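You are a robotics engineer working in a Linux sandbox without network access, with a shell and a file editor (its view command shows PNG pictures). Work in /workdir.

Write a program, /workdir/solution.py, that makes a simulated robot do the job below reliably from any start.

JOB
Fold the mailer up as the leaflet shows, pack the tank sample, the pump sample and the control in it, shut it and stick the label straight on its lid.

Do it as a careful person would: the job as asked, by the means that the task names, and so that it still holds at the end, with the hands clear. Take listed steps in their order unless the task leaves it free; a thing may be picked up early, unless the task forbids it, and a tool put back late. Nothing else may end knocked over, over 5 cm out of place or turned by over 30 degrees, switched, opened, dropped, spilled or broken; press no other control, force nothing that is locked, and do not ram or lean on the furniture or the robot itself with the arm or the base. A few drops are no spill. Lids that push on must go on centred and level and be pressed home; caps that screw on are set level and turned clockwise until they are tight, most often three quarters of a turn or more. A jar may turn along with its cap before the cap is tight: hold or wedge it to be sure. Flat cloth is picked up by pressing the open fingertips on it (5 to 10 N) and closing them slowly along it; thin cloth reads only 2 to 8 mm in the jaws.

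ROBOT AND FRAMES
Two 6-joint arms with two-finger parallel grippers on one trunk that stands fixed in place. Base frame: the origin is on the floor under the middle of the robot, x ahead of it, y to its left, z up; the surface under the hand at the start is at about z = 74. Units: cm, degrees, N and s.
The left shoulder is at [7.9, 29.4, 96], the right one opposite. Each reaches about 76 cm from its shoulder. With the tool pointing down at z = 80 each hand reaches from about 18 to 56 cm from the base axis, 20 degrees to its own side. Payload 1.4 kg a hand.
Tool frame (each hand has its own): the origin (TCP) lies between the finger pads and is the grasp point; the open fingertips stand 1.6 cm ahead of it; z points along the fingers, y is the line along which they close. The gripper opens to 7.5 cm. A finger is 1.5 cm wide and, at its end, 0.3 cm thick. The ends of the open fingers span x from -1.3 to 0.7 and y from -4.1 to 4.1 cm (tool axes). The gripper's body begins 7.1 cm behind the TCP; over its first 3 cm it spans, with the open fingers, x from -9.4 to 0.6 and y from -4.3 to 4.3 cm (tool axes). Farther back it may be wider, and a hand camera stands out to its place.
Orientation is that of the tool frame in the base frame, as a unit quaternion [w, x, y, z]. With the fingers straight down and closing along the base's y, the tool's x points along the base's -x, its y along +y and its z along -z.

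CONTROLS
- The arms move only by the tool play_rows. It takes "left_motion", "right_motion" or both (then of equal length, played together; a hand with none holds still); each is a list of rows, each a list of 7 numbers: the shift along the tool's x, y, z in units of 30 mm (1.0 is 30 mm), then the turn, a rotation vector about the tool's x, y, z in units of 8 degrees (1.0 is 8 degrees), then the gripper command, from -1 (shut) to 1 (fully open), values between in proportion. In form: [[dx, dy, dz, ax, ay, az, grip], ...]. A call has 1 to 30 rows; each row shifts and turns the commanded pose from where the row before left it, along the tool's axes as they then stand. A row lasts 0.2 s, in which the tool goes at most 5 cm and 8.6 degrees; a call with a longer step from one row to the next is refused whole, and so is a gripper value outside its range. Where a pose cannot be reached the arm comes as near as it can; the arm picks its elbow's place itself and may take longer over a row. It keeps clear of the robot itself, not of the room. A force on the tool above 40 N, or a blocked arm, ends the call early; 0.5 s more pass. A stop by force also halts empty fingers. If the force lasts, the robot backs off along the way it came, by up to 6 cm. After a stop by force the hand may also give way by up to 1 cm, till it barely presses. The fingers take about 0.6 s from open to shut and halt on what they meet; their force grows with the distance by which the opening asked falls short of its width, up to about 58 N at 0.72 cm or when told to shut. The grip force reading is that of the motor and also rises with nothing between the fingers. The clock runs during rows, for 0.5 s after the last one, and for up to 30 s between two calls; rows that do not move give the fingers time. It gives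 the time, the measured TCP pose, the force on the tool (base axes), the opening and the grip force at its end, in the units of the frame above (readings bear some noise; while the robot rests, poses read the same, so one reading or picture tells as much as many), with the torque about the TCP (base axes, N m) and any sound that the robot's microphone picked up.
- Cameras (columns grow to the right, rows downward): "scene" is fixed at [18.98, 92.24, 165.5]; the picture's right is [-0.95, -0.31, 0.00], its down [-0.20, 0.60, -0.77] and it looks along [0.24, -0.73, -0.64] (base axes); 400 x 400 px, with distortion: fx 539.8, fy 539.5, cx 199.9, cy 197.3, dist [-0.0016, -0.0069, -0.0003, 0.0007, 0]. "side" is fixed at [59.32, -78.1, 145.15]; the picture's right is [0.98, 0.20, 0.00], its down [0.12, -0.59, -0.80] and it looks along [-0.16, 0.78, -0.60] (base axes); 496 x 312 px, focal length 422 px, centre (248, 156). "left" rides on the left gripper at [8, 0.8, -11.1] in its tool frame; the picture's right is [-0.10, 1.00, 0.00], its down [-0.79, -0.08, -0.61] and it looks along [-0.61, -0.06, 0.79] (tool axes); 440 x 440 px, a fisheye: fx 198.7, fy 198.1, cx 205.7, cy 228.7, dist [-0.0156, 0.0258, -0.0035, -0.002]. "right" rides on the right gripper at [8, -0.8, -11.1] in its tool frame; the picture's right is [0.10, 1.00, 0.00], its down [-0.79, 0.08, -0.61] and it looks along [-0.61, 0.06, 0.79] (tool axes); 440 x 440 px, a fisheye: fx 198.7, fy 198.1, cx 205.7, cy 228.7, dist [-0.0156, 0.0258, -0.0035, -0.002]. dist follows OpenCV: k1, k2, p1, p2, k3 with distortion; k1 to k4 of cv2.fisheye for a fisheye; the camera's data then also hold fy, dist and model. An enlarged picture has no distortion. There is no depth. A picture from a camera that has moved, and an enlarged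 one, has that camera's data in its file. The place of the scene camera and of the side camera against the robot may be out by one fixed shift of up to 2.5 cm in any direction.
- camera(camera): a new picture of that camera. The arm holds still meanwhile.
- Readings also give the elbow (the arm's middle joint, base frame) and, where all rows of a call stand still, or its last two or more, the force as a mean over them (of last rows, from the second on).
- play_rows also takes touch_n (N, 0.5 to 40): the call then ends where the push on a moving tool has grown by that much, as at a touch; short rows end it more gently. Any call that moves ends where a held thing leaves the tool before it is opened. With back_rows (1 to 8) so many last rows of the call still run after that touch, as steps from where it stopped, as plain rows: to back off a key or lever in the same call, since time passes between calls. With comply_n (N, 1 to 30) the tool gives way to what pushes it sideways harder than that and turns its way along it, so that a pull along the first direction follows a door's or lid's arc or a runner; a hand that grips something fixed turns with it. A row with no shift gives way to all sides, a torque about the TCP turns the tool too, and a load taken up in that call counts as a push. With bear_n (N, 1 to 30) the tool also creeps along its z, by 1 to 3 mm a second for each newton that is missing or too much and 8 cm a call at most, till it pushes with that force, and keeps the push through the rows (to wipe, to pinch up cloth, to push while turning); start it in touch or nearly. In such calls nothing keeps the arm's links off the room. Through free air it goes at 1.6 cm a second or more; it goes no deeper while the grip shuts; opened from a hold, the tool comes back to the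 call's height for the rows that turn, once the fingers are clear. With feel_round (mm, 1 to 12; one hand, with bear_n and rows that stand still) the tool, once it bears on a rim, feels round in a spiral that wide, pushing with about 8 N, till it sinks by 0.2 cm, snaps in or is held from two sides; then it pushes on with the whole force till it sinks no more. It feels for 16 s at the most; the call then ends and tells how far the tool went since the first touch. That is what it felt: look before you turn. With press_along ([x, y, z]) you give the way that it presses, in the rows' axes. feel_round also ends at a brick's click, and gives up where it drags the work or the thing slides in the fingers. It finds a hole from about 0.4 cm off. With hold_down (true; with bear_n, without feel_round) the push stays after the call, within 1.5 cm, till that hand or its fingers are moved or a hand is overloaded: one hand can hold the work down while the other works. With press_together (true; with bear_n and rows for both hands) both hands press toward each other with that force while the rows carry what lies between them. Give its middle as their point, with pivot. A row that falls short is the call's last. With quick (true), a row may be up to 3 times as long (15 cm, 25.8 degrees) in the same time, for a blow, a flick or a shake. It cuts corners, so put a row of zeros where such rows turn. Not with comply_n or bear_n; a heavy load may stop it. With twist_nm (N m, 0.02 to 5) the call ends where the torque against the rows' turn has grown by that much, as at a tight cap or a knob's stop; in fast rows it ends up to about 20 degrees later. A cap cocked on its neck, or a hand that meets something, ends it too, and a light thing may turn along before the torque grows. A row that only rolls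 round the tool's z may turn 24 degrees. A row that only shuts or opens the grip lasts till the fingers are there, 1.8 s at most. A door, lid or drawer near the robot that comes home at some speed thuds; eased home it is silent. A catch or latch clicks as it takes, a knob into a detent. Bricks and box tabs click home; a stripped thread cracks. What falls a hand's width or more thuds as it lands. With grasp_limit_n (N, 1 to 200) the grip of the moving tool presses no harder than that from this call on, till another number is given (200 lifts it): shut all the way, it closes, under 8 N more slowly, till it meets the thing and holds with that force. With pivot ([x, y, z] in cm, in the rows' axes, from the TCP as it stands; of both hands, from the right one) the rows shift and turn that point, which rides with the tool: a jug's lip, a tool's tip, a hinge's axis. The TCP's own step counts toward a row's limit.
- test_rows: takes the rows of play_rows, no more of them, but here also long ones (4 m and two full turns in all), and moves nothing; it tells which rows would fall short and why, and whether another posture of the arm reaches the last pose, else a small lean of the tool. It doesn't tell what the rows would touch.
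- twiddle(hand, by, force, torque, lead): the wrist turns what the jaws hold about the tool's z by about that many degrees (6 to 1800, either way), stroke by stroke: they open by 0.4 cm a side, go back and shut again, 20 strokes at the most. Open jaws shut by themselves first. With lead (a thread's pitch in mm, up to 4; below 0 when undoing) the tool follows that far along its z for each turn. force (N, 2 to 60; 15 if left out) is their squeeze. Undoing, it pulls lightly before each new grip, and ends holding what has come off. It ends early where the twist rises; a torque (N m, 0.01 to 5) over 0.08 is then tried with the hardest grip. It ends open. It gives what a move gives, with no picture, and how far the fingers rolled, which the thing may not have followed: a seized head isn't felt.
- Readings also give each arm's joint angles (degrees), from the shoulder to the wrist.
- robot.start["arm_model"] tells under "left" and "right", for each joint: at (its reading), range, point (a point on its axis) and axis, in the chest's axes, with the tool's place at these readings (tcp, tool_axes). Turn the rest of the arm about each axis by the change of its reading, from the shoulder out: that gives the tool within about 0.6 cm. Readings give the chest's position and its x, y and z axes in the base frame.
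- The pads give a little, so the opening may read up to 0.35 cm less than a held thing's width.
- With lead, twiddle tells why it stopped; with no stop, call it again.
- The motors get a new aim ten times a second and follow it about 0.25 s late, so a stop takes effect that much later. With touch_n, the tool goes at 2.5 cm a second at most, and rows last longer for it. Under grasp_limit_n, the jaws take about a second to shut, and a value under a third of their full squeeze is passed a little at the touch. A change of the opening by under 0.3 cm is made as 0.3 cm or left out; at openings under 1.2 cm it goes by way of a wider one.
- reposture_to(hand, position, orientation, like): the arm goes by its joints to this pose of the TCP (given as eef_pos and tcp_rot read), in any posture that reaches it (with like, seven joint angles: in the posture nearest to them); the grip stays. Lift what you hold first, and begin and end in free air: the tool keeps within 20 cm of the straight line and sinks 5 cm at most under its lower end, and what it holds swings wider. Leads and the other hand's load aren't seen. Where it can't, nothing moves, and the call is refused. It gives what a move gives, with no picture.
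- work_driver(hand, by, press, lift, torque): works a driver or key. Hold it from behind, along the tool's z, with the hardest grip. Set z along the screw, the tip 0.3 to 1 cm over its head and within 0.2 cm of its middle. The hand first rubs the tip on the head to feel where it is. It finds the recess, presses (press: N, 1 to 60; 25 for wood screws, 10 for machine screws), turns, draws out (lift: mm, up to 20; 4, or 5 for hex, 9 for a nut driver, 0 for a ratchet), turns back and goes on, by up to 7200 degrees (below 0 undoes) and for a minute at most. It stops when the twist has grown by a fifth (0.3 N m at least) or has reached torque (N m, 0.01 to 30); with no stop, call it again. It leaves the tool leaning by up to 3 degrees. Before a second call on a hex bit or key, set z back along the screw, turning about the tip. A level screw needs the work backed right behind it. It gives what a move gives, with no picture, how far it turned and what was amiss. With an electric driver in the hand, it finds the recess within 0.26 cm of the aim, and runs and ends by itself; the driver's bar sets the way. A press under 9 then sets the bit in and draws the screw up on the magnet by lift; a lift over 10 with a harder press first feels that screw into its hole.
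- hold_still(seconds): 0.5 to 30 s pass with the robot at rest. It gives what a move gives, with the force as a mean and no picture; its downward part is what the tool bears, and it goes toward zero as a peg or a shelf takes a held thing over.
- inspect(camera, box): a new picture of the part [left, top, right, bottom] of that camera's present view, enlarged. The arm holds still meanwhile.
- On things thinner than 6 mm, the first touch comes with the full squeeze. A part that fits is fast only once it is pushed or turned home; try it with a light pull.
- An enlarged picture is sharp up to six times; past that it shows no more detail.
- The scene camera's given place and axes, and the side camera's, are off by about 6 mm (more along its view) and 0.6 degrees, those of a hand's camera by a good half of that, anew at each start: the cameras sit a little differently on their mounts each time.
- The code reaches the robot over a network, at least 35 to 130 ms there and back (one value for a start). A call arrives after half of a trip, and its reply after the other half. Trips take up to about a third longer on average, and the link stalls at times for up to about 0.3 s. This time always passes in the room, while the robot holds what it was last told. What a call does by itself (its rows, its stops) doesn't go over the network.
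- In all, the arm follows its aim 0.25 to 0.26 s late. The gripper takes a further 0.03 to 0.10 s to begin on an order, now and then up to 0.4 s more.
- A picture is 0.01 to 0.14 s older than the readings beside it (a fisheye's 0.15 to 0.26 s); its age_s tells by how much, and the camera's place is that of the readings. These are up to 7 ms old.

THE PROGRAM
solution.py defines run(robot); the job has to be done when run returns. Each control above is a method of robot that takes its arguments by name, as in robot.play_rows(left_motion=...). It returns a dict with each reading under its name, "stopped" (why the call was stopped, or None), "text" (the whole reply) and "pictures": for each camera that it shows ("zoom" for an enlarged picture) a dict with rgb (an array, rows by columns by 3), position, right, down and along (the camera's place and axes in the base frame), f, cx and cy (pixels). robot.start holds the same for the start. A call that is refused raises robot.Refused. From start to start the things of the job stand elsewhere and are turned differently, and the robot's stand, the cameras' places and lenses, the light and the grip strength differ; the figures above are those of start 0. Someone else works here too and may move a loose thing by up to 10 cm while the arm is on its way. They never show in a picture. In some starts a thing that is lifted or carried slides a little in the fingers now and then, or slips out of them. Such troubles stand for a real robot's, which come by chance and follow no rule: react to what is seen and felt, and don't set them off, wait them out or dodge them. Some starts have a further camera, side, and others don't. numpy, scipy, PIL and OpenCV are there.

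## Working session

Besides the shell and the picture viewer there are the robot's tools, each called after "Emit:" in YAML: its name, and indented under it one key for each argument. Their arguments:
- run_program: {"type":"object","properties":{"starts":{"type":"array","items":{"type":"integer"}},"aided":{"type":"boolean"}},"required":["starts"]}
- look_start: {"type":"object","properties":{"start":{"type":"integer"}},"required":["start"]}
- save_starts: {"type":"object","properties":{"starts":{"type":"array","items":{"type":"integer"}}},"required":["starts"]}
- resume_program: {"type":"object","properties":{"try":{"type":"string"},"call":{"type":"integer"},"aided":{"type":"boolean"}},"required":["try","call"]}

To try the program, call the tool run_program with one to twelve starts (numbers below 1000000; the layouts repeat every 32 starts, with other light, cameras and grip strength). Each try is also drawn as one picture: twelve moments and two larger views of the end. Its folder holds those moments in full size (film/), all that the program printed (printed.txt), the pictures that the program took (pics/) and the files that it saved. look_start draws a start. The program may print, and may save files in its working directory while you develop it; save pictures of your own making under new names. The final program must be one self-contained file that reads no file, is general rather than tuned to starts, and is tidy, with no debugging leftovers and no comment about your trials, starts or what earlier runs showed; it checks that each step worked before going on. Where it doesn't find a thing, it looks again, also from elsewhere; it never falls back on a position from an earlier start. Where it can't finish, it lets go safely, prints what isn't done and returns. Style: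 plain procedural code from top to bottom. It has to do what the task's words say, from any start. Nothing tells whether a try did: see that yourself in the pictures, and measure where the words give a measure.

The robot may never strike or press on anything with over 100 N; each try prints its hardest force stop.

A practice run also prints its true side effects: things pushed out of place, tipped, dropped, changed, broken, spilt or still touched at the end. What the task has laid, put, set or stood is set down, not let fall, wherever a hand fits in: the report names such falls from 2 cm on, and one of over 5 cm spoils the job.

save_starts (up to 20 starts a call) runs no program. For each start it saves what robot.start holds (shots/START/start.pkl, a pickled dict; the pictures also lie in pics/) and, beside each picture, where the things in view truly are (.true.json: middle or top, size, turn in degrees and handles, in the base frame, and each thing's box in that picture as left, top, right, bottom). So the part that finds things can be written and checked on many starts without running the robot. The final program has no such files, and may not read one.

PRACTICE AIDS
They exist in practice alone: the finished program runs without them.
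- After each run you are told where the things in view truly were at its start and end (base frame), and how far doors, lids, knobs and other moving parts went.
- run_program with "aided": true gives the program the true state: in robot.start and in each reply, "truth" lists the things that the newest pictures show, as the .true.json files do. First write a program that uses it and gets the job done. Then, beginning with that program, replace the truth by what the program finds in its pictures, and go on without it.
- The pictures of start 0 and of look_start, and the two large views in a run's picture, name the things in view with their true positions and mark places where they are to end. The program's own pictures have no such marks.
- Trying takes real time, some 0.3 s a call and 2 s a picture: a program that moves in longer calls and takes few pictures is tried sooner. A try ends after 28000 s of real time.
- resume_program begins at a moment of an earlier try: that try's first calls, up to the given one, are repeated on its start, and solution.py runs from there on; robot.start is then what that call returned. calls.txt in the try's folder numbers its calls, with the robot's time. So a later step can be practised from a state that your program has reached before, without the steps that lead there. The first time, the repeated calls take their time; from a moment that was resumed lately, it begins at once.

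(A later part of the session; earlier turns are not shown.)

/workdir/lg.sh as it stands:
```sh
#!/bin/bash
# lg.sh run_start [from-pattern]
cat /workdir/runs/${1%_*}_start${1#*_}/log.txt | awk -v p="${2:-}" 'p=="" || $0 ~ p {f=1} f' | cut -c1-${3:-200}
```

View /workdir/v/a.png

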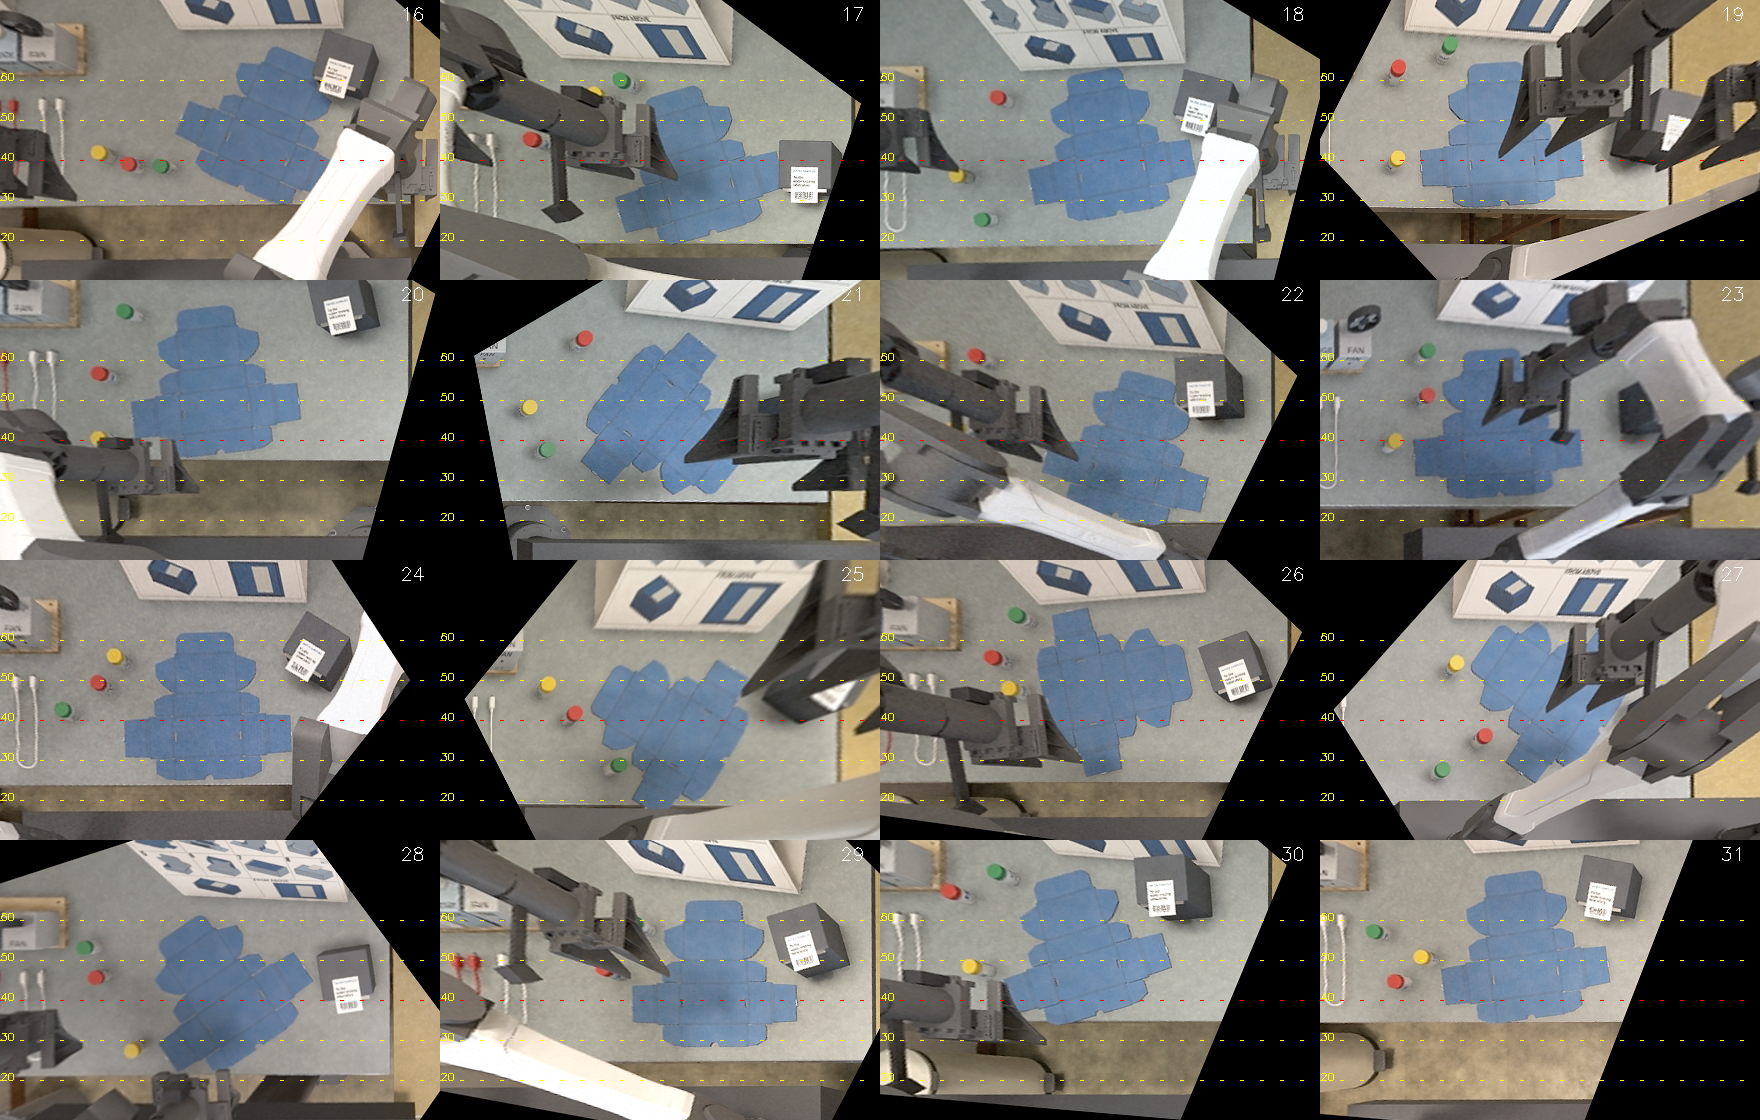

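```bash
cd /workdir; for s in 38 53 ; do echo "#### $s"; ./lg.sh 115_$s '== 3' 150 ; done
```

```text
#### 38
== 3 raise_back_wall call 136 t=179 wall=583
   #140 [37.3 -0.7 -93] err [0 0.1 0.2]   fr=55(55) bk=0(-0)
   #156 [41.5 -0.2 -90] err [-0.1 0.1 -0.5]   ~fr=54(54) bk=91 lid=-1(3) ~Rinner=10
== 4 stand_front_wall call 156 t=215 wall=784
   #162 [38.8 6 -80] err [0 0.1 0]  
   #181 [39.1 5.9 -79] err [0 0.1 0.4]   fr=85(86) LfrE=-6(0) RfrE=-6(-9)
== 5 fold_right_ears call 181 t=244 wall=962
   #199 [39 6.2 -79] err [0.1 -0.1 0]   bk=88 RbkE=75(87) Rinner=1
   #213 [39 6.2 -80] err [0 0.1 0.5]   ~RfrE=96(85)
== 6 fold_right_side call 213 t=306 wall=1225
TROUBLE 228 fold_right_side the right side wall did not click home
   #240 [38.3 6.4 -78] err [0 0 0.2]   ~bk=73(71) ~RfrE=82 ~Router=0(-2) ~Rtop=1(0) ~Rinner=1(2)
   #244 [38.3 6.4 -78] err [0 0 0.2]   ~bk=73(71)
   ! 258 stopped in row 24 (right hand): the held thing left the tool; the commanded pose is now the measured one
   ! 261 heard: click
== 7 fold_left_ears call 267 t=407 wall=1539
   #270 [38.4 5.3 -78] err [0.1 0.2 -0.9]  tilt 4 fr=88 bk=89(84) LbkE=3 RfrE=89 ~RbkE=89 Router=90 Rtop=83 Rinner=96
   #283 [40.4 -2.3 -94] err [0 0.1 0.4] q81/73 tilt 4
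   #300 [41 -2.3 -94] err [0 0 -1.2]  tilt 2 ~LbkE=78(87)
   #310 [41.1 -2.5 -95] err [0 0.2 0]  tilt 2 ~LfrE=95(85)
== 8 fold_left_side call 310 t=466 wall=1714
   ! 319 heard: click | stopped in row 27 (left hand): the held thing left the tool; the commanded pose is now the measured one
== 9 pack_jars call 331 t=514 wall=1824
   #335 [41.2 -3.6 -95] err [0 0 -0.3]   bk=89(88) LfrE=89 LbkE=89 Louter=90 Ltop=88 Linner=91
   #339 [41.2 -3.6 -95] err [0 0 -0.3]   bk=89(88)
   #349 [40.5 0.1 -90] err [0.1 -0.1 -0.3]  
   #356 [40.7 0.1 -91] err [-0.1 0 -0.1]   bk=89(87)
   #358 tank sample [51.02 33.65] err [0.09 0.04]
   #365 [40.7 0.1 -91] err [-0.1 0 -0.2]   bk=89(87)
   #373 tank sample [40.1 -4.53] err [-0.03 -0.24]
   #378 [40.7 0.1 -91] err [-0.1 -0.1 -0.1]   bk=89(87)
   #380 pump sample [71.85 21.53] err [0.02 0.02]
   #390 pump sample [50.15 25.68] err [0.02 -0.13]
   #397 [40.7 0.1 -91] err [-0.1 0 -0.3]   bk=89(87)
   ! 400 the left forearm leant on something, up to 4 N
   #405 pump sample [40.15 -0.07] err [-0.08 -0.28]
   #410 [40.7 0.1 -91] err [-0.1 -0.1 -0.2]   bk=89(86)
   #412 control [56.27 27.95] err [0.44 0.04]
   #419 [40.7 0.1 -91] err [-0.1 0 -0.2]   bk=89(86)
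   ! 422 the left forearm leant on something, up to 5 N
   ! 423 the left forearm leant on something, up to 5 N
   #427 control [40.19 4.21] err [-0.04 -0.39]
   #432 [40.7 0.1 -91] err [-0.1 -0.1 -0.1]   bk=89(86)
== 10 fold_right_wing call 432 t=619 wall=2072
   #436 [40.7 0.1 -91] err [0 -0.1 -0.3]   bk=89(89) lid=-1(-1)
== 11 shut_lid call 457 t=657 wall=2188
   #466 [41 -0.1 -91] err [-0.3 0.1 -0.3] q73/72  ~bk=90(89) lid=-1(-1) Rwing=88
TROUBLE 466 shut_lid the mailer does not look as it should
   #478 [41 -0.1 -91] err [0 0 0.3]   ~bk=90(90) ~lid=-1(-1)
   #507 [40.7 -0.8 -92] err [-0.1 0 0]   tuck=29(30) Lwing=172
   #510 [40.7 -0.9 -92] err [-0.1 0 0.1]   lid=26(29) tuck=29(28)
   #524 [40.8 -1 -92] err [0 0 -0.1]   lid=27(28) tuck=118 Lwing=126
   ! 531 stopped in row 2 (right hand): the held thing left the tool; the commanded pose is now the measured one
   #551 [41.1 -1.4 -92] err [0 0.1 -0.4] q83/65  lid=91(-193) tuck=89 Lwing=101
TROUBLE 551 shut_lid the lid does not stay shut
   ! 554 left hand out of reach, approached as far as the arm can: row 2 (row 2: joint 4 at its end (1 is at the shoulder); short by 2.9 cm and 0.0 de
   #564 [41.1 -1.4 -92] err [0 0 0.4]   ~bk=91(91) ~lid=91(-217)
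   ! 566 right hand out of reach, approached as far as the arm can: row 7 (row 7: joint 4 at its end (1 is at the shoulder); short by 0.4 cm and 6.0 d
   ! 567 the right wrist leant on something, up to 5 N | hardest press of base, trunk or arm so far: 46 N
   ! 568 hardest press of base, trunk or arm so far: 46 N
TROUBLE 568 shut_lid the right hand was stopped (stopped in row 7 (right hand): the arm was blocked (hand on something outside); th
   ! 569 hardest press of base, trunk or arm so far: 46 N
   ! 570 hardest press of base, trunk or arm so far: 46 N
   ! 571 right hand out of reach, approached as far as the arm can: row 2 (row 2: the arm would meet the robot's body; short by 1.4 cm and 0.0 degrees
   squeeze right 2.8
   ! 572 heard: thud, thud | hardest press of base, trunk or arm so far: 46 N
   ! 573 hardest press of base, trunk or arm so far: 46 N
   #573 behind right [-0.04 -0.81 -0.91] 1.8
   ! 574 hardest press of base, trunk or arm so far: 46 N
   #575 [31 9.3 -86] err [10.1 -10.7 -5.6]  
    fail
#### 53
== 3 raise_back_wall call 157 t=222 wall=771
   #159 control [36.56 34.72] err [-0.07 -0.03]
   #172 [37.8 6.3 -112] err [0.1 0 -0.8]   fr=62(62) bk=-0(0)
   #188 [41.7 5.6 -85] err [0 0.1 -0.3]   fr=61(62) bk=89 lid=-0(2) ~Rtop=12
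== 4 stand_front_wall call 188 t=280 wall=1007
   #194 [36.3 18 -70] err [0 0.1 -0.7]  
   #213 [36.4 18 -70] err [0.1 0.1 -0.2]   fr=88(93) LfrE=-13(3) RfrE=-13(0)
== 5 fold_right_ears call 213 t=311 wall=1113
   #231 [36.3 18.1 -70] err [0 0.1 -0.9]   RbkE=77(87) Rtop=1
   #245 [36.3 18.1 -70] err [0 0.2 -0.8] q91/73  ~RfrE=101(85)
== 6 fold_right_side call 245 t=375 wall=1320
TROUBLE 260 fold_right_side the right side wall did not click home
   ! 267 left hand out of reach, approached as far as the arm can: row 2 (row 2: joint 6 at its end (1 is at the shoulder); short by 1.2 cm and 1.0 de
   #273 [35.7 18.1 -70] err [0 0 0.3]   ~bk=72(72) ~RfrE=83 ~Router=0(-3) ~Rtop=1(0) ~Rinner=1(6)
   #277 [35.7 18.1 -70] err [0 0 0.3]   ~bk=72(72)
TROUBLE 297 fold_right_side the right side wall did not click home
   #309 [35.5 15.7 -69] err [-0.1 0 -0.6]   ~fr=85 ~bk=72(71) ~RfrE=88 ~RbkE=90 ~Router=80(49) ~Rtop=20(35) ~Rinner=3(-10)
   #313 [35.5 15.7 -69] err [-0.1 0 -0.6]   ~bk=72(72)
   #324 [36.2 15.6 -71] err [0.1 -0.2 -0.3] q88/57  bk=86
   ! 329 stopped in row 27 (right hand): the held thing left the tool; the commanded pose is now the measured one
   ! 330 heard: click
== 7 fold_left_ears call 337 t=542 wall=1768
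   #340 [36.6 16.1 -71] err [0 0 -0.5]   fr=88 bk=88(85) LbkE=3 Router=90 Rtop=91 Rinner=88
   #353 [40.5 0.2 -95] err [0.1 0.2 -0.2] q88/70 tilt 2
   #370 [40.9 0.2 -95] err [0 0.1 -0.5]   ~LbkE=82(87)
   #380 [41.2 -0.1 -95] err [0 0 -0.7] q85/66  ~LfrE=100(85)
== 8 fold_left_side call 380 t=604 wall=1985
   ! 389 stopped in row 26 (left hand): the held thing left the tool; the commanded pose is now the measured one
   ! 398 heard: click
== 9 pack_jars call 402 t=650 wall=2126
   #406 [41.7 -1.6 -96] err [0 0 0]   bk=89(87) LfrE=89 LbkE=89 Louter=90 Ltop=86 Linner=94
   #410 [41.7 -1.6 -96] err [0 0 0]   bk=89(87)
   #420 [40.6 2 -91] err [0.1 -0.1 -0.1]  
   #427 [40.9 1.9 -91] err [0 0 -0.7]   bk=89(87)
   #429 tank sample [46.81 39.03] err [0.08 -0.02]
   #437 [40.9 1.9 -91] err [0 0.1 -0.7]   bk=89(87)
   #445 tank sample [40.33 -2.79] err [0.01 -0.35]
   #450 [40.9 1.9 -92] err [0 0.1 0.1]   bk=89(87)
   #452 pump sample [57.66 35.87] err [0.04 0.22]
   #460 [40.9 1.9 -92] err [0 0.1 0.2]   bk=89(87)
   ! 463 the left forearm leant on something, up to 4 N
   #468 pump sample [40.29 1.35] err [0.07 -0.4]
   #473 [40.9 1.9 -92] err [0 0.1 0.1]   bk=89(87)
   #475 control [52 34.02] err [-0.02 0.26]
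   #482 [40.9 1.9 -92] err [0 0.1 0.2]   bk=89(87)
   ! 485 the left forearm leant on something, up to 5 N
   ! 486 the left forearm leant on something, up to 5 N
   #490 control [40.69 5.43] err [-0.03 -0.32]
   #495 [41.1 1.9 -92] err [0 0.1 -0.4]   bk=89(87)
== 10 fold_right_wing call 495 t=745 wall=2369
   #499 [41.1 1.9 -92] err [0 0.1 -0.4]   bk=89(89) lid=-2(-1)
== 11 shut_lid call 520 t=784 wall=2494
   #524 [41.4 1.7 -91] err [0.1 0.1 -0.6]   ~bk=89(89) ~lid=-2(-1) Rwing=88
   ! 529 left hand out of reach, approached as far as the arm can: row 5 (row 5: joint 4 at its end (1 is at the shoulder); short by 0.3 cm and 1.0 de
   #550 [41.6 1.4 -92] err [0.1 0.2 -0.4]   tuck=30(30) Lwing=172
   #553 [41.7 1.2 -92] err [-0.1 0.1 -0.2]   lid=25(31) tuck=30(20)
   #568 [41.9 1.1 -92] err [0 0.1 -0.7]   lid=28(29) tuck=114 Lwing=103
   ! 581 stopped in row 2 (right hand): the held thing left the tool; the commanded pose is now the measured one
   #595 [42.3 1 -91] err [0 0.1 -0.9]   lid=92(89) tuck=88
== 12 stick_label call 595 t=883 wall=2814
   #600 label [40.42 -23.78 -75.41] err [0.3 0.17 -0.04]
   #608 [42.3 1 -91] err [0 0.1 -0.6]   lid=92(89)
TROUBLE 613 stick_label the label is not in the right hand
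   ! 620 right hand out of reach, approached as far as the arm can: row 2 (row 2: joint 4 at its end (1 is at the shoulder); short by 2.2 cm and 0.0 d
   #626 label [40.42 -23.78 -75.36] err [0.3 0.16 0.02]
   #634 [42.3 1 -91] err [0 0.1 -0.6]   lid=92(89)
TROUBLE 639 stick_label the label is not in the right hand
   ! 646 right hand out of reach, approached as far as the arm can: row 2 (row 2: joint 4 at its end (1 is at the shoulder); short by 2.2 cm and 1.0 d
   #652 label [40.41 -23.76 -75.46] err [0.29 0.18 -0.09]
   #660 [42.3 1 -91] err [0 0.1 -0.5]   lid=92(89)
TROUBLE 665 stick_label the label is not in the right hand
   ! 672 right hand out of reach, approached as far as the arm can: row 2 (row 2: joint 4 at its end (1 is at the shoulder); short by 2.1 cm and 0.0 d
   #675 [42.3 1 -91] err [0 0.1 -0.5]  
    fail
```

```bash
cd /workdir; for s in 57 59 ; do echo "#### $s"; ./lg.sh 115_$s '== 3' 150 | grep -v -e sample -e control; done
```

```text
#### 57
== 3 raise_back_wall call 182 t=278 wall=892
   #196 [34.8 1.7 -82] err [0.1 0 -0.1]   fr=61(61) bk=-0(0)
   #212 [39.6 -0.6 -87] err [0.1 0.2 0.2]   ~fr=60(60) bk=90 lid=-0(2) ~Rtop=11
== 4 stand_front_wall call 212 t=341 wall=1094
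   #218 [38.9 5.7 -95] err [0.2 0.4 -0.1]  
   #236 [39.3 5.5 -93] err [-0.1 0.1 -0.2]   fr=88(130) LfrE=-12(-34) RfrE=-12(-31)
== 5 fold_right_ears call 236 t=371 wall=1194
   #254 [39.5 6 -93] err [0.1 0 0.4]   ~RbkE=80(87) Rtop=1
   #268 [39.5 5.9 -93] err [0 0.2 -0.4]   ~RfrE=43(85)
== 6 fold_right_side call 268 t=435 wall=1412
   ! 277 stopped in row 24 (right hand): the held thing left the tool; the commanded pose is now the measured one
   ! 280 stopped in row 2 (right hand): the held thing left the tool; the commanded pose is now the measured one
TROUBLE 289 fold_right_side the right side wall did not click home
   #300 [38.8 6.4 -93] err [0.4 -0.1 0.4] q94/73  ~fr=69 ~bk=73(73) ~LfrE=-9 RfrE=68 ~RbkE=89 Router=46(89) Rtop=37(90) Rinner=73(90)
   #303 [38.8 6.4 -93] err [0.1 -0.1 0.3] q94/71  ~bk=73(72)
TROUBLE 311 fold_right_side the right hand shut on nothing
   #322 [39.5 5.1 -88] err [0.1 -0.1 0] q94/71  ~fr=77 ~bk=73(73) RfrE=94 Router=50(92) Rtop=34(90) Rinner=73(90)
   #325 [39.5 5.1 -88] err [0 -0.1 -0.6]   ~bk=73(72)
   #336 [39.4 4.6 -94] err [0 0 0] q94/59  bk=84
== 7 fold_left_ears call 345 t=576 wall=1816
   #348 [41.8 5 -92] err [0 -0.1 0.2] q93/74  fr=82 bk=91(88) ~Router=21 ~Rtop=56
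   #361 [40.8 -2 -90] err [0 -0.2 -0.1] q93/73  RbkE=92 Router=28 Rtop=60 Rinner=118
   #378 [41.6 -2.5 -95] err [0 0.1 0]   ~LbkE=54(87) ~Lwing=3 RbkE=98
   #388 [41.9 -2.6 -96] err [-0.1 -0.1 -0.5] q93/69  ~LfrE=100(85) RfrE=97 Rtop=57 Rinner=116 Rwing=-5
== 8 fold_left_side call 388 t=640 wall=2039
   #394 [40.8 -2.2 -90] err [0 -0.2 0]  
TROUBLE 413 fold_left_side the left side wall did not click home
   #417 behind left [-0.02 0.71 -0.28] 2.5
   #426 [40.6 -7.7 -88] err [-0.1 2.7 0.4] q81/56  fr=87 bk=68(78) LfrE=84 LbkE=72 Louter=1(70) Ltop=91(90) Linner=13(126) ~RfrE=94 ~RbkE=79 ~Rtop=36 
   #430 [40.6 -7.7 -88] err [-0.1 2.8 0] q84/56  bk=68(78)
TROUBLE 433 fold_left_side the right hand shut on nothing
   #444 [40.6 -7.8 -88] err [0 2.8 0.2] q87/55  ~bk=68(73) ~Louter=1(67) ~Ltop=91(90) ~Linner=13(127) RfrE=82
   #447 [40.6 -7.8 -88] err [0 2.8 0.3] q87/55  ~bk=68(73)
TROUBLE 450 fold_left_side the right hand shut on nothing
   #455 [40.6 -7.8 -88] err [0 2.8 0.3]  
    fail r lag=[-0.1 -0.1 -0.4]/0.3 w=7.50 push=[0 0 0 0 0 0]
#### 59
== 3 raise_back_wall call 255 t=386 wall=1165
   #259 [33.6 5.2 -102] err [0 0 -0.3]   fr=56(54) bk=0(0)
   #260 behind right [-0.53 -0.8 -0.84] 1.8
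   #276 [39.3 3.3 -86] err [-0.2 0.1 0]   ~fr=55(56) bk=89 lid=-0(2) ~Rinner=8
== 4 stand_front_wall call 276 t=425 wall=1278
   #281 [34 13.6 -71] err [-0.2 -0.1 0.5]  
   #283 behind right [-0.16 0.43 0.99] 1.5
   #302 [34.2 13.5 -70] err [0 0.1 0]   fr=88(88) LfrE=-13(-0) RfrE=-13(-12)
== 5 fold_right_ears call 302 t=457 wall=1391
   #321 [34.2 13.8 -70] err [-0.1 0 0]   RbkE=73(87) Rinner=1
   #335 [34.2 13.7 -70] err [-0.1 0.1 0.2]   ~RfrE=103(85)
== 6 fold_right_side call 335 t=522 wall=1604
TROUBLE 350 fold_right_side the right side wall did not click home
   #362 [33.6 13.6 -69] err [-0.2 -0.1 -0.1]   ~bk=72(70) ~RfrE=85 ~Router=0(1) ~Rtop=1(0) ~Rinner=1(0)
   #365 [33.6 13.6 -69] err [-0.2 -0.1 -0.1]   ~bk=72(70)
TROUBLE 385 fold_right_side the right side wall did not click home
   #397 [33.2 11.6 -69] err [-0.3 0 -0.3]   ~fr=85 ~bk=72(69) ~RbkE=90 ~Router=78(48) ~Rtop=26(5) ~Rinner=-6(16)
   #400 [33.2 11.6 -69] err [-0.3 0 -0.3]   ~bk=72(70)
   #410 [34.1 11.5 -71] err [0 -0.3 0.5]   bk=85
   ! 416 stopped in row 26 (right hand): the held thing left the tool; the commanded pose is now the measured one
   ! 417 heard: click
== 7 fold_left_ears call 425 t=700 wall=2135
   #428 [34.6 12.1 -71] err [0 0 0.1]   fr=88 bk=88(85) RfrE=89 Router=90 Rtop=90 Rinner=89
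   #441 [38.3 -2.7 -95] err [0 0 0.2]  tilt 2
   #458 [38.6 -2.6 -95] err [0 0 -0.7]   ~LbkE=81(87)
   #468 [38.8 -2.8 -95] err [0 0 -0.6]   ~LfrE=96(85)
== 8 fold_left_side call 468 t=763 wall=2338
   ! 477 stopped in row 27 (left hand): the held thing left the tool; the commanded pose is now the measured one
   ! 485 heard: click
== 9 pack_jars call 489 t=812 wall=2486
   #492 [39.3 -4.3 -96] err [0 -0.1 -0.1]   bk=89(87) LfrE=89 LbkE=89 Louter=90 Ltop=80 Linner=99
   #495 [39.3 -4.3 -96] err [0.1 -0.1 0]   bk=89(87)
   #504 [38.5 -0.3 -91] err [0.2 0.2 -0.1]  
   #510 [38.9 -0.3 -92] err [0 0 0]   bk=89(88)
   #519 [38.9 -0.3 -92] err [0 0.1 0.2]   bk=89(87)
   #531 [39 -0.2 -92] err [0 0.1 -0.4]   bk=89(87)
   #539 [39 -0.2 -92] err [0 0.1 -0.4]   bk=89(87)
   #551 [39 -0.2 -93] err [0 0.1 0.3]   bk=89(87)
   #559 [39 -0.2 -93] err [0.1 0.1 0.3]   bk=89(87)
   ! 561 the left forearm leant on something, up to 5 N
   ! 562 the left forearm leant on something, up to 5 N
   ! 563 the left forearm leant on something, up to 7 N
   #571 [39.2 -0.1 -93] err [0 0.1 -0.2]   bk=89(87)
== 10 fold_right_wing call 571 t=903 wall=2726
   #574 [39.2 -0.1 -93] err [0 0 -0.3]   bk=89(89) lid=-2(-2)
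== 11 shut_lid call 596 t=945 wall=2864
   #605 [39.6 -0.3 -93] err [0 0 0.3]   ~bk=89(87) lid=-1(2) Rwing=86
   ! 610 left hand out of reach, approached as far as the arm can: row 6 (row 6: joint 4 at its end (1 is at the shoulder); short by 1.0 cm and 4.0 de
   #630 [39.5 -0.9 -95] err [0 0.2 -0.5]   tuck=30(81) Lwing=172
   #634 [39.3 -0.8 -96] err [0 0 -0.1]   lid=24(34) tuck=30(13)
   #649 [39.7 -0.9 -96] err [0 0.1 0.1]   lid=26(32) tuck=117 Lwing=120
   ! 655 stopped in row 3 (right hand): the held thing left the tool; the commanded pose is now the measured one
   ! 671 left hand out of reach, approached as far as the arm can: row 4 (row 4: joint 4 at its end (1 is at the shoulder); short by 2.4 cm and 0.0 de
   #676 [40 -0.9 -95] err [0.1 0.1 -0.7]   lid=92(90) tuck=88 Lwing=103 Rwing=89
== 12 stick_label call 676 t=1046 wall=3146
   #681 label [35.52 -23.82 -104.27] err [0.2 0.1 0.32]
   #689 [40 -0.9 -95] err [-0.2 0 0.7]   lid=92(152)
   ! 700 the right wrist leant on something, up to 5 N
   ! 701 the right wrist leant on something, up to 5 N
== end call 725 t=1123 wall=3274
```

```bash
cd /workdir; for s in 41 51 ; do echo "#### $s"; ./lg.sh 115_$s '== 3' 170 | grep -v -e sample -e control|head -40; done;  for s in 46 55 ; do echo "#### $s"; ./lg.sh 115_$s '== 3' 150 | grep -v -e sample -e control | head -62; done
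```

```text
#### 41
== 3 raise_back_wall call 146 t=198 wall=684
   #164 behind left [0.57 0.03 1.28] 1.0
   #173 [38.4 1.2 -97] err [0 0 0.1]   fr=58(58) bk=0(0)
   #189 [39.4 1.5 -91] err [0 -0.1 -0.6]   ~fr=57(57) bk=89 lid=-0(1) ~Rtop=11
== 4 stand_front_wall call 189 t=278 wall=1002
   #195 [34.6 16.3 -70] err [0 0 0]  
   ! 196 right hand out of reach, approached as far as the arm can: row 14 (row 14: the arm would meet the robot's body; short by 2.6 cm and 0.0 degrees)
   #217 [34.9 16.3 -68] err [0.1 -0.1 -0.7] q77/70  fr=88(-24) LfrE=-14(12) RfrE=-14(12)
   ! 218 stopped in row 10 (right hand): the force on the tool passed its limit at 51 N (the readings are from after the stop); the commanded pose is now the measured one
TROUBLE 220 stand_front_wall the right hand was stopped (stopped in row 10 (right hand): the force on the tool passed its limit at 51 N (th
   #232 [34.5 16.2 -67] err [0.1 -0.1 -0.6]   ~bk=72(72)
   ! 238 stopped in row 27 (right hand): the force on the tool passed its limit at 40 N (the readings are from after the stop); the commanded pose is now the measured one
TROUBLE 240 stand_front_wall the right hand was stopped (stopped in row 27 (right hand): the force on the tool passed its limit at 40 N (th
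   #252 [34.2 14 -69] err [0 -0.1 -0.1] q86/72  ~fr=71 ~bk=72(72) LfrE=-10 ~RfrE=-10 ~Rtop=1
   #267 [35 13.6 -70] err [0.2 2.4 -0.2] q72/57  bk=85
TROUBLE 267 stand_front_wall the mailer does not look as it should
   #276 [34.8 13.5 -70] err [0.4 2.5 -0.2]   bk=72
    fail
#### 51
== 3 raise_back_wall call 157 t=220 wall=715
   #161 [37.9 3.9 -100] err [0 0 -0.2]   fr=51(50) bk=-0(-0)
   #181 [36.8 7.1 -81] err [0.1 -0.1 -0.4] q92/59  ~fr=94(49) bk=36 lid=46(-23)
== 4 stand_front_wall call 181 t=262 wall=927
   #187 [36.7 6.9 -83] err [0.2 -0.2 -0.4] q91/60 tilt 2 bk=33 lid=49 Lwing=-5
   ! 188 right hand out of reach, approached as far as the arm can: row 10 (row 10: the arm would meet the robot's body; short by 0.4 cm and 2.0 degrees)
   #207 [36.9 6.7 -82] err [0 0 -0.2] q88/58  fr=87(88) LfrE=-11(-3) RfrE=-11(-11)
== 5 fold_right_ears call 207 t=292 wall=1058
   #213 [35.5 8.1 -90] err [0 -0.2 -0.6] q90/55 tilt 2
   #234 [35.4 8.2 -90] err [0.1 -0.3 -0.6] q88/54 tilt 2 ~RbkE=-1(87)
TROUBLE 234 fold_right_ears the mailer does not look as it should
   #251 [35 8.1 -89] err [-0.1 0 -0.3] q91/58  bk=35(73) lid=29 Lwing=0
TROUBLE 254 fold_right_ears the left hand shut on nothing
   #267 [35 8.1 -89] err [-0.1 0 -0.3] q91/58  bk=35(73)
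TROUBLE 270 fold_right_ears the left hand shut on nothing
   #275 [35 8.1 -89] err [-0.1 0 -0.3]  
    fail
#### 46
== 3 raise_back_wall call 279 t=445 wall=1227
   #283 [34.6 4.2 -93] err [0.2 0.1 -0.3]   fr=60(59) bk=0(-0)
   #298 [40.4 1.7 -91] err [0.1 0.1 0]   fr=60(61) bk=90 lid=-0(3) ~Rinner=8
== 4 stand_front_wall call 298 t=483 wall=1347
   #303 [38 15.8 -75] err [0.1 0.2 0.1]  
   #321 [38.3 15.8 -74] err [0 0 0.3]   fr=86(88) LfrE=-8(8) RfrE=-8(-8)
== 5 fold_right_ears call 321 t=514 wall=1456
   #339 [38.2 15.9 -74] err [0.2 0 0.8]   RbkE=80(87) Rinner=1
   #353 [38.1 15.9 -74] err [0.1 0.2 -0.1]   bk=87 ~RfrE=99(85)
== 6 fold_right_side call 353 t=581 wall=1665
   ! 362 heard: click | stopped in row 26 (right hand): the held thing left the tool; the commanded pose is now the measured one
== 7 fold_left_ears call 371 t=622 wall=1794
   #374 [38.6 16.8 -74] err [0.1 0 -0.3]   bk=88(86) RfrE=89 ~RbkE=89 Router=90 Rtop=87 Rinner=92
   #387 [40.7 -2.1 -94] err [0.2 0.1 0.3] q79/69 
   #404 [41.3 -2.3 -95] err [0.2 0.1 -0.2]   ~LbkE=78(87)
   #414 [41.4 -2.3 -96] err [0.1 0 0.5]   fr=89 ~LfrE=100(85)
== 8 fold_left_side call 414 t=687 wall=1999
   ! 423 stopped in row 27 (left hand): the held thing left the tool; the commanded pose is now the measured one
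   ! 431 heard: click
== 9 pack_jars call 435 t=738 wall=2144
   #438 [42.1 -3.6 -96] err [0.1 0 0.1]   bk=89(87) LfrE=89 LbkE=89 Louter=90 Ltop=82 Linner=97
   #441 [42.1 -3.6 -96] err [0.1 0 0.1]   bk=89(87)
   #450 [40.8 -0.5 -91] err [0.3 0.1 1.2]  tilt 2
   #456 [41.3 -0.3 -92] err [0.1 0 0.1]   bk=89(87)
   #465 [41.3 -0.3 -92] err [0.1 0 0.3]   bk=89(87)
   #477 [41.3 -0.3 -92] err [0.1 0 0.1]   bk=89(86)
   #486 [41.3 -0.3 -92] err [0.1 0 0.1]   bk=89(86)
   ! 490 the left forearm leant on something, up to 4 N
   #498 [41.3 -0.3 -93] err [0.1 0 1]   bk=89(86)
   #506 [41.3 -0.3 -93] err [0.2 0.1 0.9]   bk=89(86)
   ! 509 the left forearm leant on something, up to 5 N
   ! 510 the left forearm leant on something, up to 5 N
   #518 [41.4 -0.3 -93] err [0.1 0 0.9]   bk=89(86)
== 10 fold_right_wing call 518 t=837 wall=2389
   #521 [41.4 -0.3 -93] err [0.1 0 0.7]   bk=89(89) lid=-1(-2)
== 11 shut_lid call 542 t=879 wall=2524
   #545 [42 -0.9 -92] err [0.1 -0.1 0.1]   ~bk=90(89) ~lid=-2(-1) Rwing=91
   #570 [42 -1.6 -94] err [0.1 0.1 0.3]   tuck=30(35) Lwing=172
   #574 [42 -1.7 -94] err [0 0.1 0.2]   lid=26(28) tuck=30(35)
   #588 [42.1 -1.8 -94] err [0.2 0 -0.3]   lid=28(30) tuck=116 Lwing=109
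   #614 behind left [1.84 -0.25 -0.11] 6.6
   #616 behind left [0.78 -0.24 0.82] 1.1
   #621 [42.3 -1.9 -94] err [0 0.1 0]   lid=92(-645) tuck=88 ~Lwing=103
TROUBLE 621 shut_lid the lid does not stay shut
   #633 [42.3 -1.9 -94] err [0.1 0.1 -0.2]   ~bk=91(90) ~lid=92(-630)
   ! 635 right hand out of reach, approached as far as the arm can: row 18 (row 18: joint 4 at its end (1 is at the shoulder); short by 1.0 cm and 5.0
   ! 637 right hand out of reach, approached as far as the arm can: row 1 (row 1: joint 4 at its end (1 is at the shoulder); short by 1.0 cm and 3.0 d
   ! 639 right hand out of reach, approached as far as the arm can: row 1 (row 1: joint 4 at its end (1 is at the shoulder); short by 2.3 cm and 4.0 d
   ! 641 right hand out of reach, approached as far as the arm can: row 2 (row 2: the arm would meet the robot's body; short by 0.9 cm and 2.0 degrees
   ! 643 left hand out of reach, approached as far as the arm can: row 28 (row 28: joint 4 at its end (1 is at the shoulder); short by 2.5 cm and 7.0 
   ! 645 left hand out of reach, approached as far as the arm can: row 2 (row 2: joint 4 at its end (1 is at the shoulder); short by 1.0 cm and 2.0 de
   ! 648 left hand out of reach, approached as far as the arm can: row 2 (row 2: joint 4 at its end (1 is at the shoulder); short by 1.0 cm and 2.0 de
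   ! 651 left hand out of reach, approached as far as the arm can: row 2 (row 2: joint 4 at its end (1 is at the shoulder); short by 1.0 cm and 2.0 de
   ! 654 left hand out of reach, approached as far as the arm can: row 2 (row 2: joint 4 at its end (1 is at the shoulder); short by 0.6 cm and 1.0 de
   ! 656 left hand out of reach, approached as far as the arm can: row 3 (row 3: joint 4 at its end (1 is at the shoulder); short by 0.6 cm and 1.0 de
TROUBLE 657 shut_lid the left hand missed the wing
   ! 660 left hand out of reach, approached as far as the arm can: row 1 (row 1: joint 6 at its end (1 is at the shoulder); short by 2.0 cm and 1.0 de
   ! 666 right hand out of reach, approached as far as the arm can: row 1 (row 1: the arm would meet the robot's body; short by 1.6 cm and 0.0 degrees
   #671 [42.3 -1.9 -94] err [0.1 0.1 -0.1]   ~bk=91(91) ~lid=92(-630)
   ! 673 right hand out of reach, approached as far as the arm can: row 18 (row 18: joint 4 at its end (1 is at the shoulder); short by 1.0 cm and 5.0
   ! 675 right hand out of reach, approached as far as the arm can: row 1 (row 1: joint 4 at its end (1 is at the shoulder); short by 1.0 cm and 3.0 d
   ! 677 right hand out of reach, approached as far as the arm can: row 1 (row 1: joint 4 at its end (1 is at the shoulder); short by 3.0 cm and 5.0 d
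#### 55
== 3 raise_back_wall call 151 t=211 wall=718
   #166 [34.1 1.5 -91] err [0.1 0 -1]   fr=61(62) bk=-0(-0)
TROUBLE 174 raise_back_wall the left hand missed the back wall
   #187 [37.6 11.9 -54] err [0 0 -0.6]   ~fr=61(62) ~bk=0(0)
   #203 [39.9 9.4 -80] err [0.1 -0.1 -1]   fr=61(62) bk=88 lid=-0(0) ~Rtop=11
== 4 stand_front_wall call 203 t=309 wall=1123
   #209 [33.5 9.9 -85] err [0.1 0 -0.4]  
   ! 210 right hand out of reach, approached as far as the arm can: row 14 (row 14: the arm would meet the robot's body; short by 1.8 cm and 0.0 degre
   #230 [33.5 9.8 -85] err [0.1 0.1 -0.3]   fr=91(92) LfrE=-24(0) RfrE=-24(3)
== 5 fold_right_ears call 230 t=341 wall=1240
   #248 [33.5 10.1 -84] err [0.2 -0.2 -0.6]   RbkE=76(87) Rtop=1
   #262 [33.6 10 -84] err [0.1 0.2 -0.3] q91/72  ~RfrE=96(85)
== 6 fold_right_side call 262 t=406 wall=1434
   ! 271 heard: click | stopped in row 27 (right hand): the held thing left the tool; the commanded pose is now the measured one
== 7 fold_left_ears call 279 t=446 wall=1565
   #282 [33.7 10.6 -85] err [0.1 0 -0.3] q90/71  fr=88 bk=88(87) RfrE=89 ~RbkE=89 Router=90 Rtop=91 Rinner=89
   #295 [40.4 1.5 -95] err [0 0.1 -2.4] q76/62 
   #312 [40.6 1.6 -96] err [0.3 0 -0.1]   ~LbkE=81(87)
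   #321 [40.8 1.6 -96] err [0.1 -0.2 -0.5]   ~LfrE=105(85)
== 8 fold_left_side call 321 t=507 wall=1736
   ! 330 heard: click | stopped in row 27 (left hand): the held thing left the tool; the commanded pose is now the measured one
== 9 pack_jars call 341 t=553 wall=1851
   #345 [41.5 0.1 -97] err [0.2 0.1 0.1]   bk=89(88) LfrE=89 LbkE=89 Louter=90 Ltop=88 Linner=92
   #349 [41.5 0.1 -97] err [0.2 0.1 0.1]   bk=89(88)
   #359 [39.1 -0.1 -85] err [0.3 0.1 -0.3] q88/56 
   #366 [39.3 -0.2 -86] err [0.2 0.1 0.1]   bk=89(88)
   #374 [39.3 -0.2 -86] err [0.1 0.1 0]   bk=89(87)
   #386 [39.3 -0.2 -86] err [0.1 0.1 -0.1] q84/70  bk=89(87)
   #395 [39.3 -0.2 -86] err [0.1 0.1 0] q79/71  bk=89(87)
   #407 [39.3 -0.1 -86] err [0.2 0 -0.3] q79/73  bk=89(88)
   #417 [39.3 -0.1 -86] err [0.2 0.1 -0.3] q79/74  bk=89(87)
   #429 [39.3 -0.1 -86] err [0.2 0 -0.3]   bk=89(88)
== 10 fold_right_wing call 429 t=653 wall=2095
   #432 [39.3 -0.1 -86] err [0.2 0 0.2]   bk=89(86) lid=-1(1)
== 11 shut_lid call 453 t=693 wall=2208
   #457 [40.3 -0.5 -84] err [0.2 -0.1 -0.5]   ~bk=89(89) ~lid=-2(0) Rwing=88
   #481 [40.4 -1.1 -85] err [0.1 0.2 -0.8]   tuck=29(37) Lwing=172
   #485 [40.4 -1.3 -86] err [0.1 0.2 0.2]   lid=25(32) tuck=29(19)
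   #500 [40.5 -1.3 -85] err [0.2 -0.3 -0.3]   lid=27(30) tuck=117 Lwing=120
   #524 [40.5 -1.3 -85] err [0.1 0.1 -1.1]   lid=92(-632) tuck=88 Lwing=103
TROUBLE 524 shut_lid the lid does not stay shut
   #536 [40.5 -1.3 -85] err [0.2 0.2 -0.5]   ~bk=91(90) ~lid=92(-636)
   ! 538 right hand out of reach, approached as far as the arm can: row 9 (row 9: joint 4 at its end (1 is at the shoulder); short by 1.1 cm and 5.0 d
   ! 540 right hand out of reach, approached as far as the arm can: row 1 (row 1: joint 4 at its end (1 is at the shoulder); short by 0.5 cm and 1.0 d
   ! 542 right hand out of reach, approached as far as the arm can: row 1 (row 1: joint 4 at its end (1 is at the shoulder); short by 1.9 cm and 4.0 d
   ! 546 left hand out of reach, approached as far as the arm can: row 17 (row 17: joint 4 at its end (1 is at the shoulder); short by 1.4 cm and 5.0 
   ! 548 left hand out of reach, approached as far as the arm can: row 1 (row 1: joint 4 at its end (1 is at the shoulder); short by 0.4 cm and 1.0 de
   ! 551 left hand out of reach, approached as far as the arm can: row 2 (row 2: joint 4 at its end (1 is at the shoulder); short by 0.9 cm and 1.0 de
   ! 554 left hand out of reach, approached as far as the arm can: row 2 (row 2: joint 4 at its end (1 is at the shoulder); short by 1.0 cm and 2.0 de
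   ! 557 left hand out of reach, approached as far as the arm can: row 2 (row 2: joint 4 at its end (1 is at the shoulder); short by 0.5 cm and 1.0 de
   ! 560 left hand out of reach, approached as far as the arm can: row 3 (row 3: joint 4 at its end (1 is at the shoulder); short by 0.6 cm and 1.0 de
TROUBLE 561 shut_lid the left hand missed the wing
   ! 564 left hand out of reach, approached as far as the arm can: row 2 (row 2: joint 6 at its end (1 is at the shoulder); short by 4.1 cm and 0.0 de
   ! 570 right hand out of reach, approached as far as the arm can: row 1 (row 1: joint 3 at its end (1 is at the shoulder); short by 1.9 cm and 0.0 d
   #576 [40.5 -1.3 -85] err [0.2 0.2 -0.5]   ~bk=91(90) ~lid=92(-636)
   ! 578 right hand out of reach, approached as far as the arm can: row 9 (row 9: joint 4 at its end (1 is at the shoulder); short by 1.0 cm and 5.0 d
   ! 580 right hand out of reach, approached as far as the arm can: row 1 (row 1: joint 4 at its end (1 is at the shoulder); short by 0.4 cm and 1.0 d
   ! 582 right hand out of reach, approached as far as the arm can: row 1 (row 1: joint 4 at its end (1 is at the shoulder); short by 1.8 cm and 3.0 d
   ! 586 left hand out of reach, approached as far as the arm can: row 15 (row 15: joint 4 at its end (1 is at the shoulder); short by 2.5 cm and 7.0 
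   ! 588 left hand out of reach, approached as far as the arm can: row 1 (row 1: joint 4 at its end (1 is at the shoulder); short by 0.4 cm and 1.0 de
   ! 591 left hand out of reach, approached as far as the arm can: row 2 (row 2: joint 4 at its end (1 is at the shoulder); short by 1.0 cm and 2.0 de
   ! 594 left hand out of reach, approached as far as the arm can: row 1 (row 1: joint 4 at its end (1 is at the shoulder); short by 0.4 cm and 1.0 de
```

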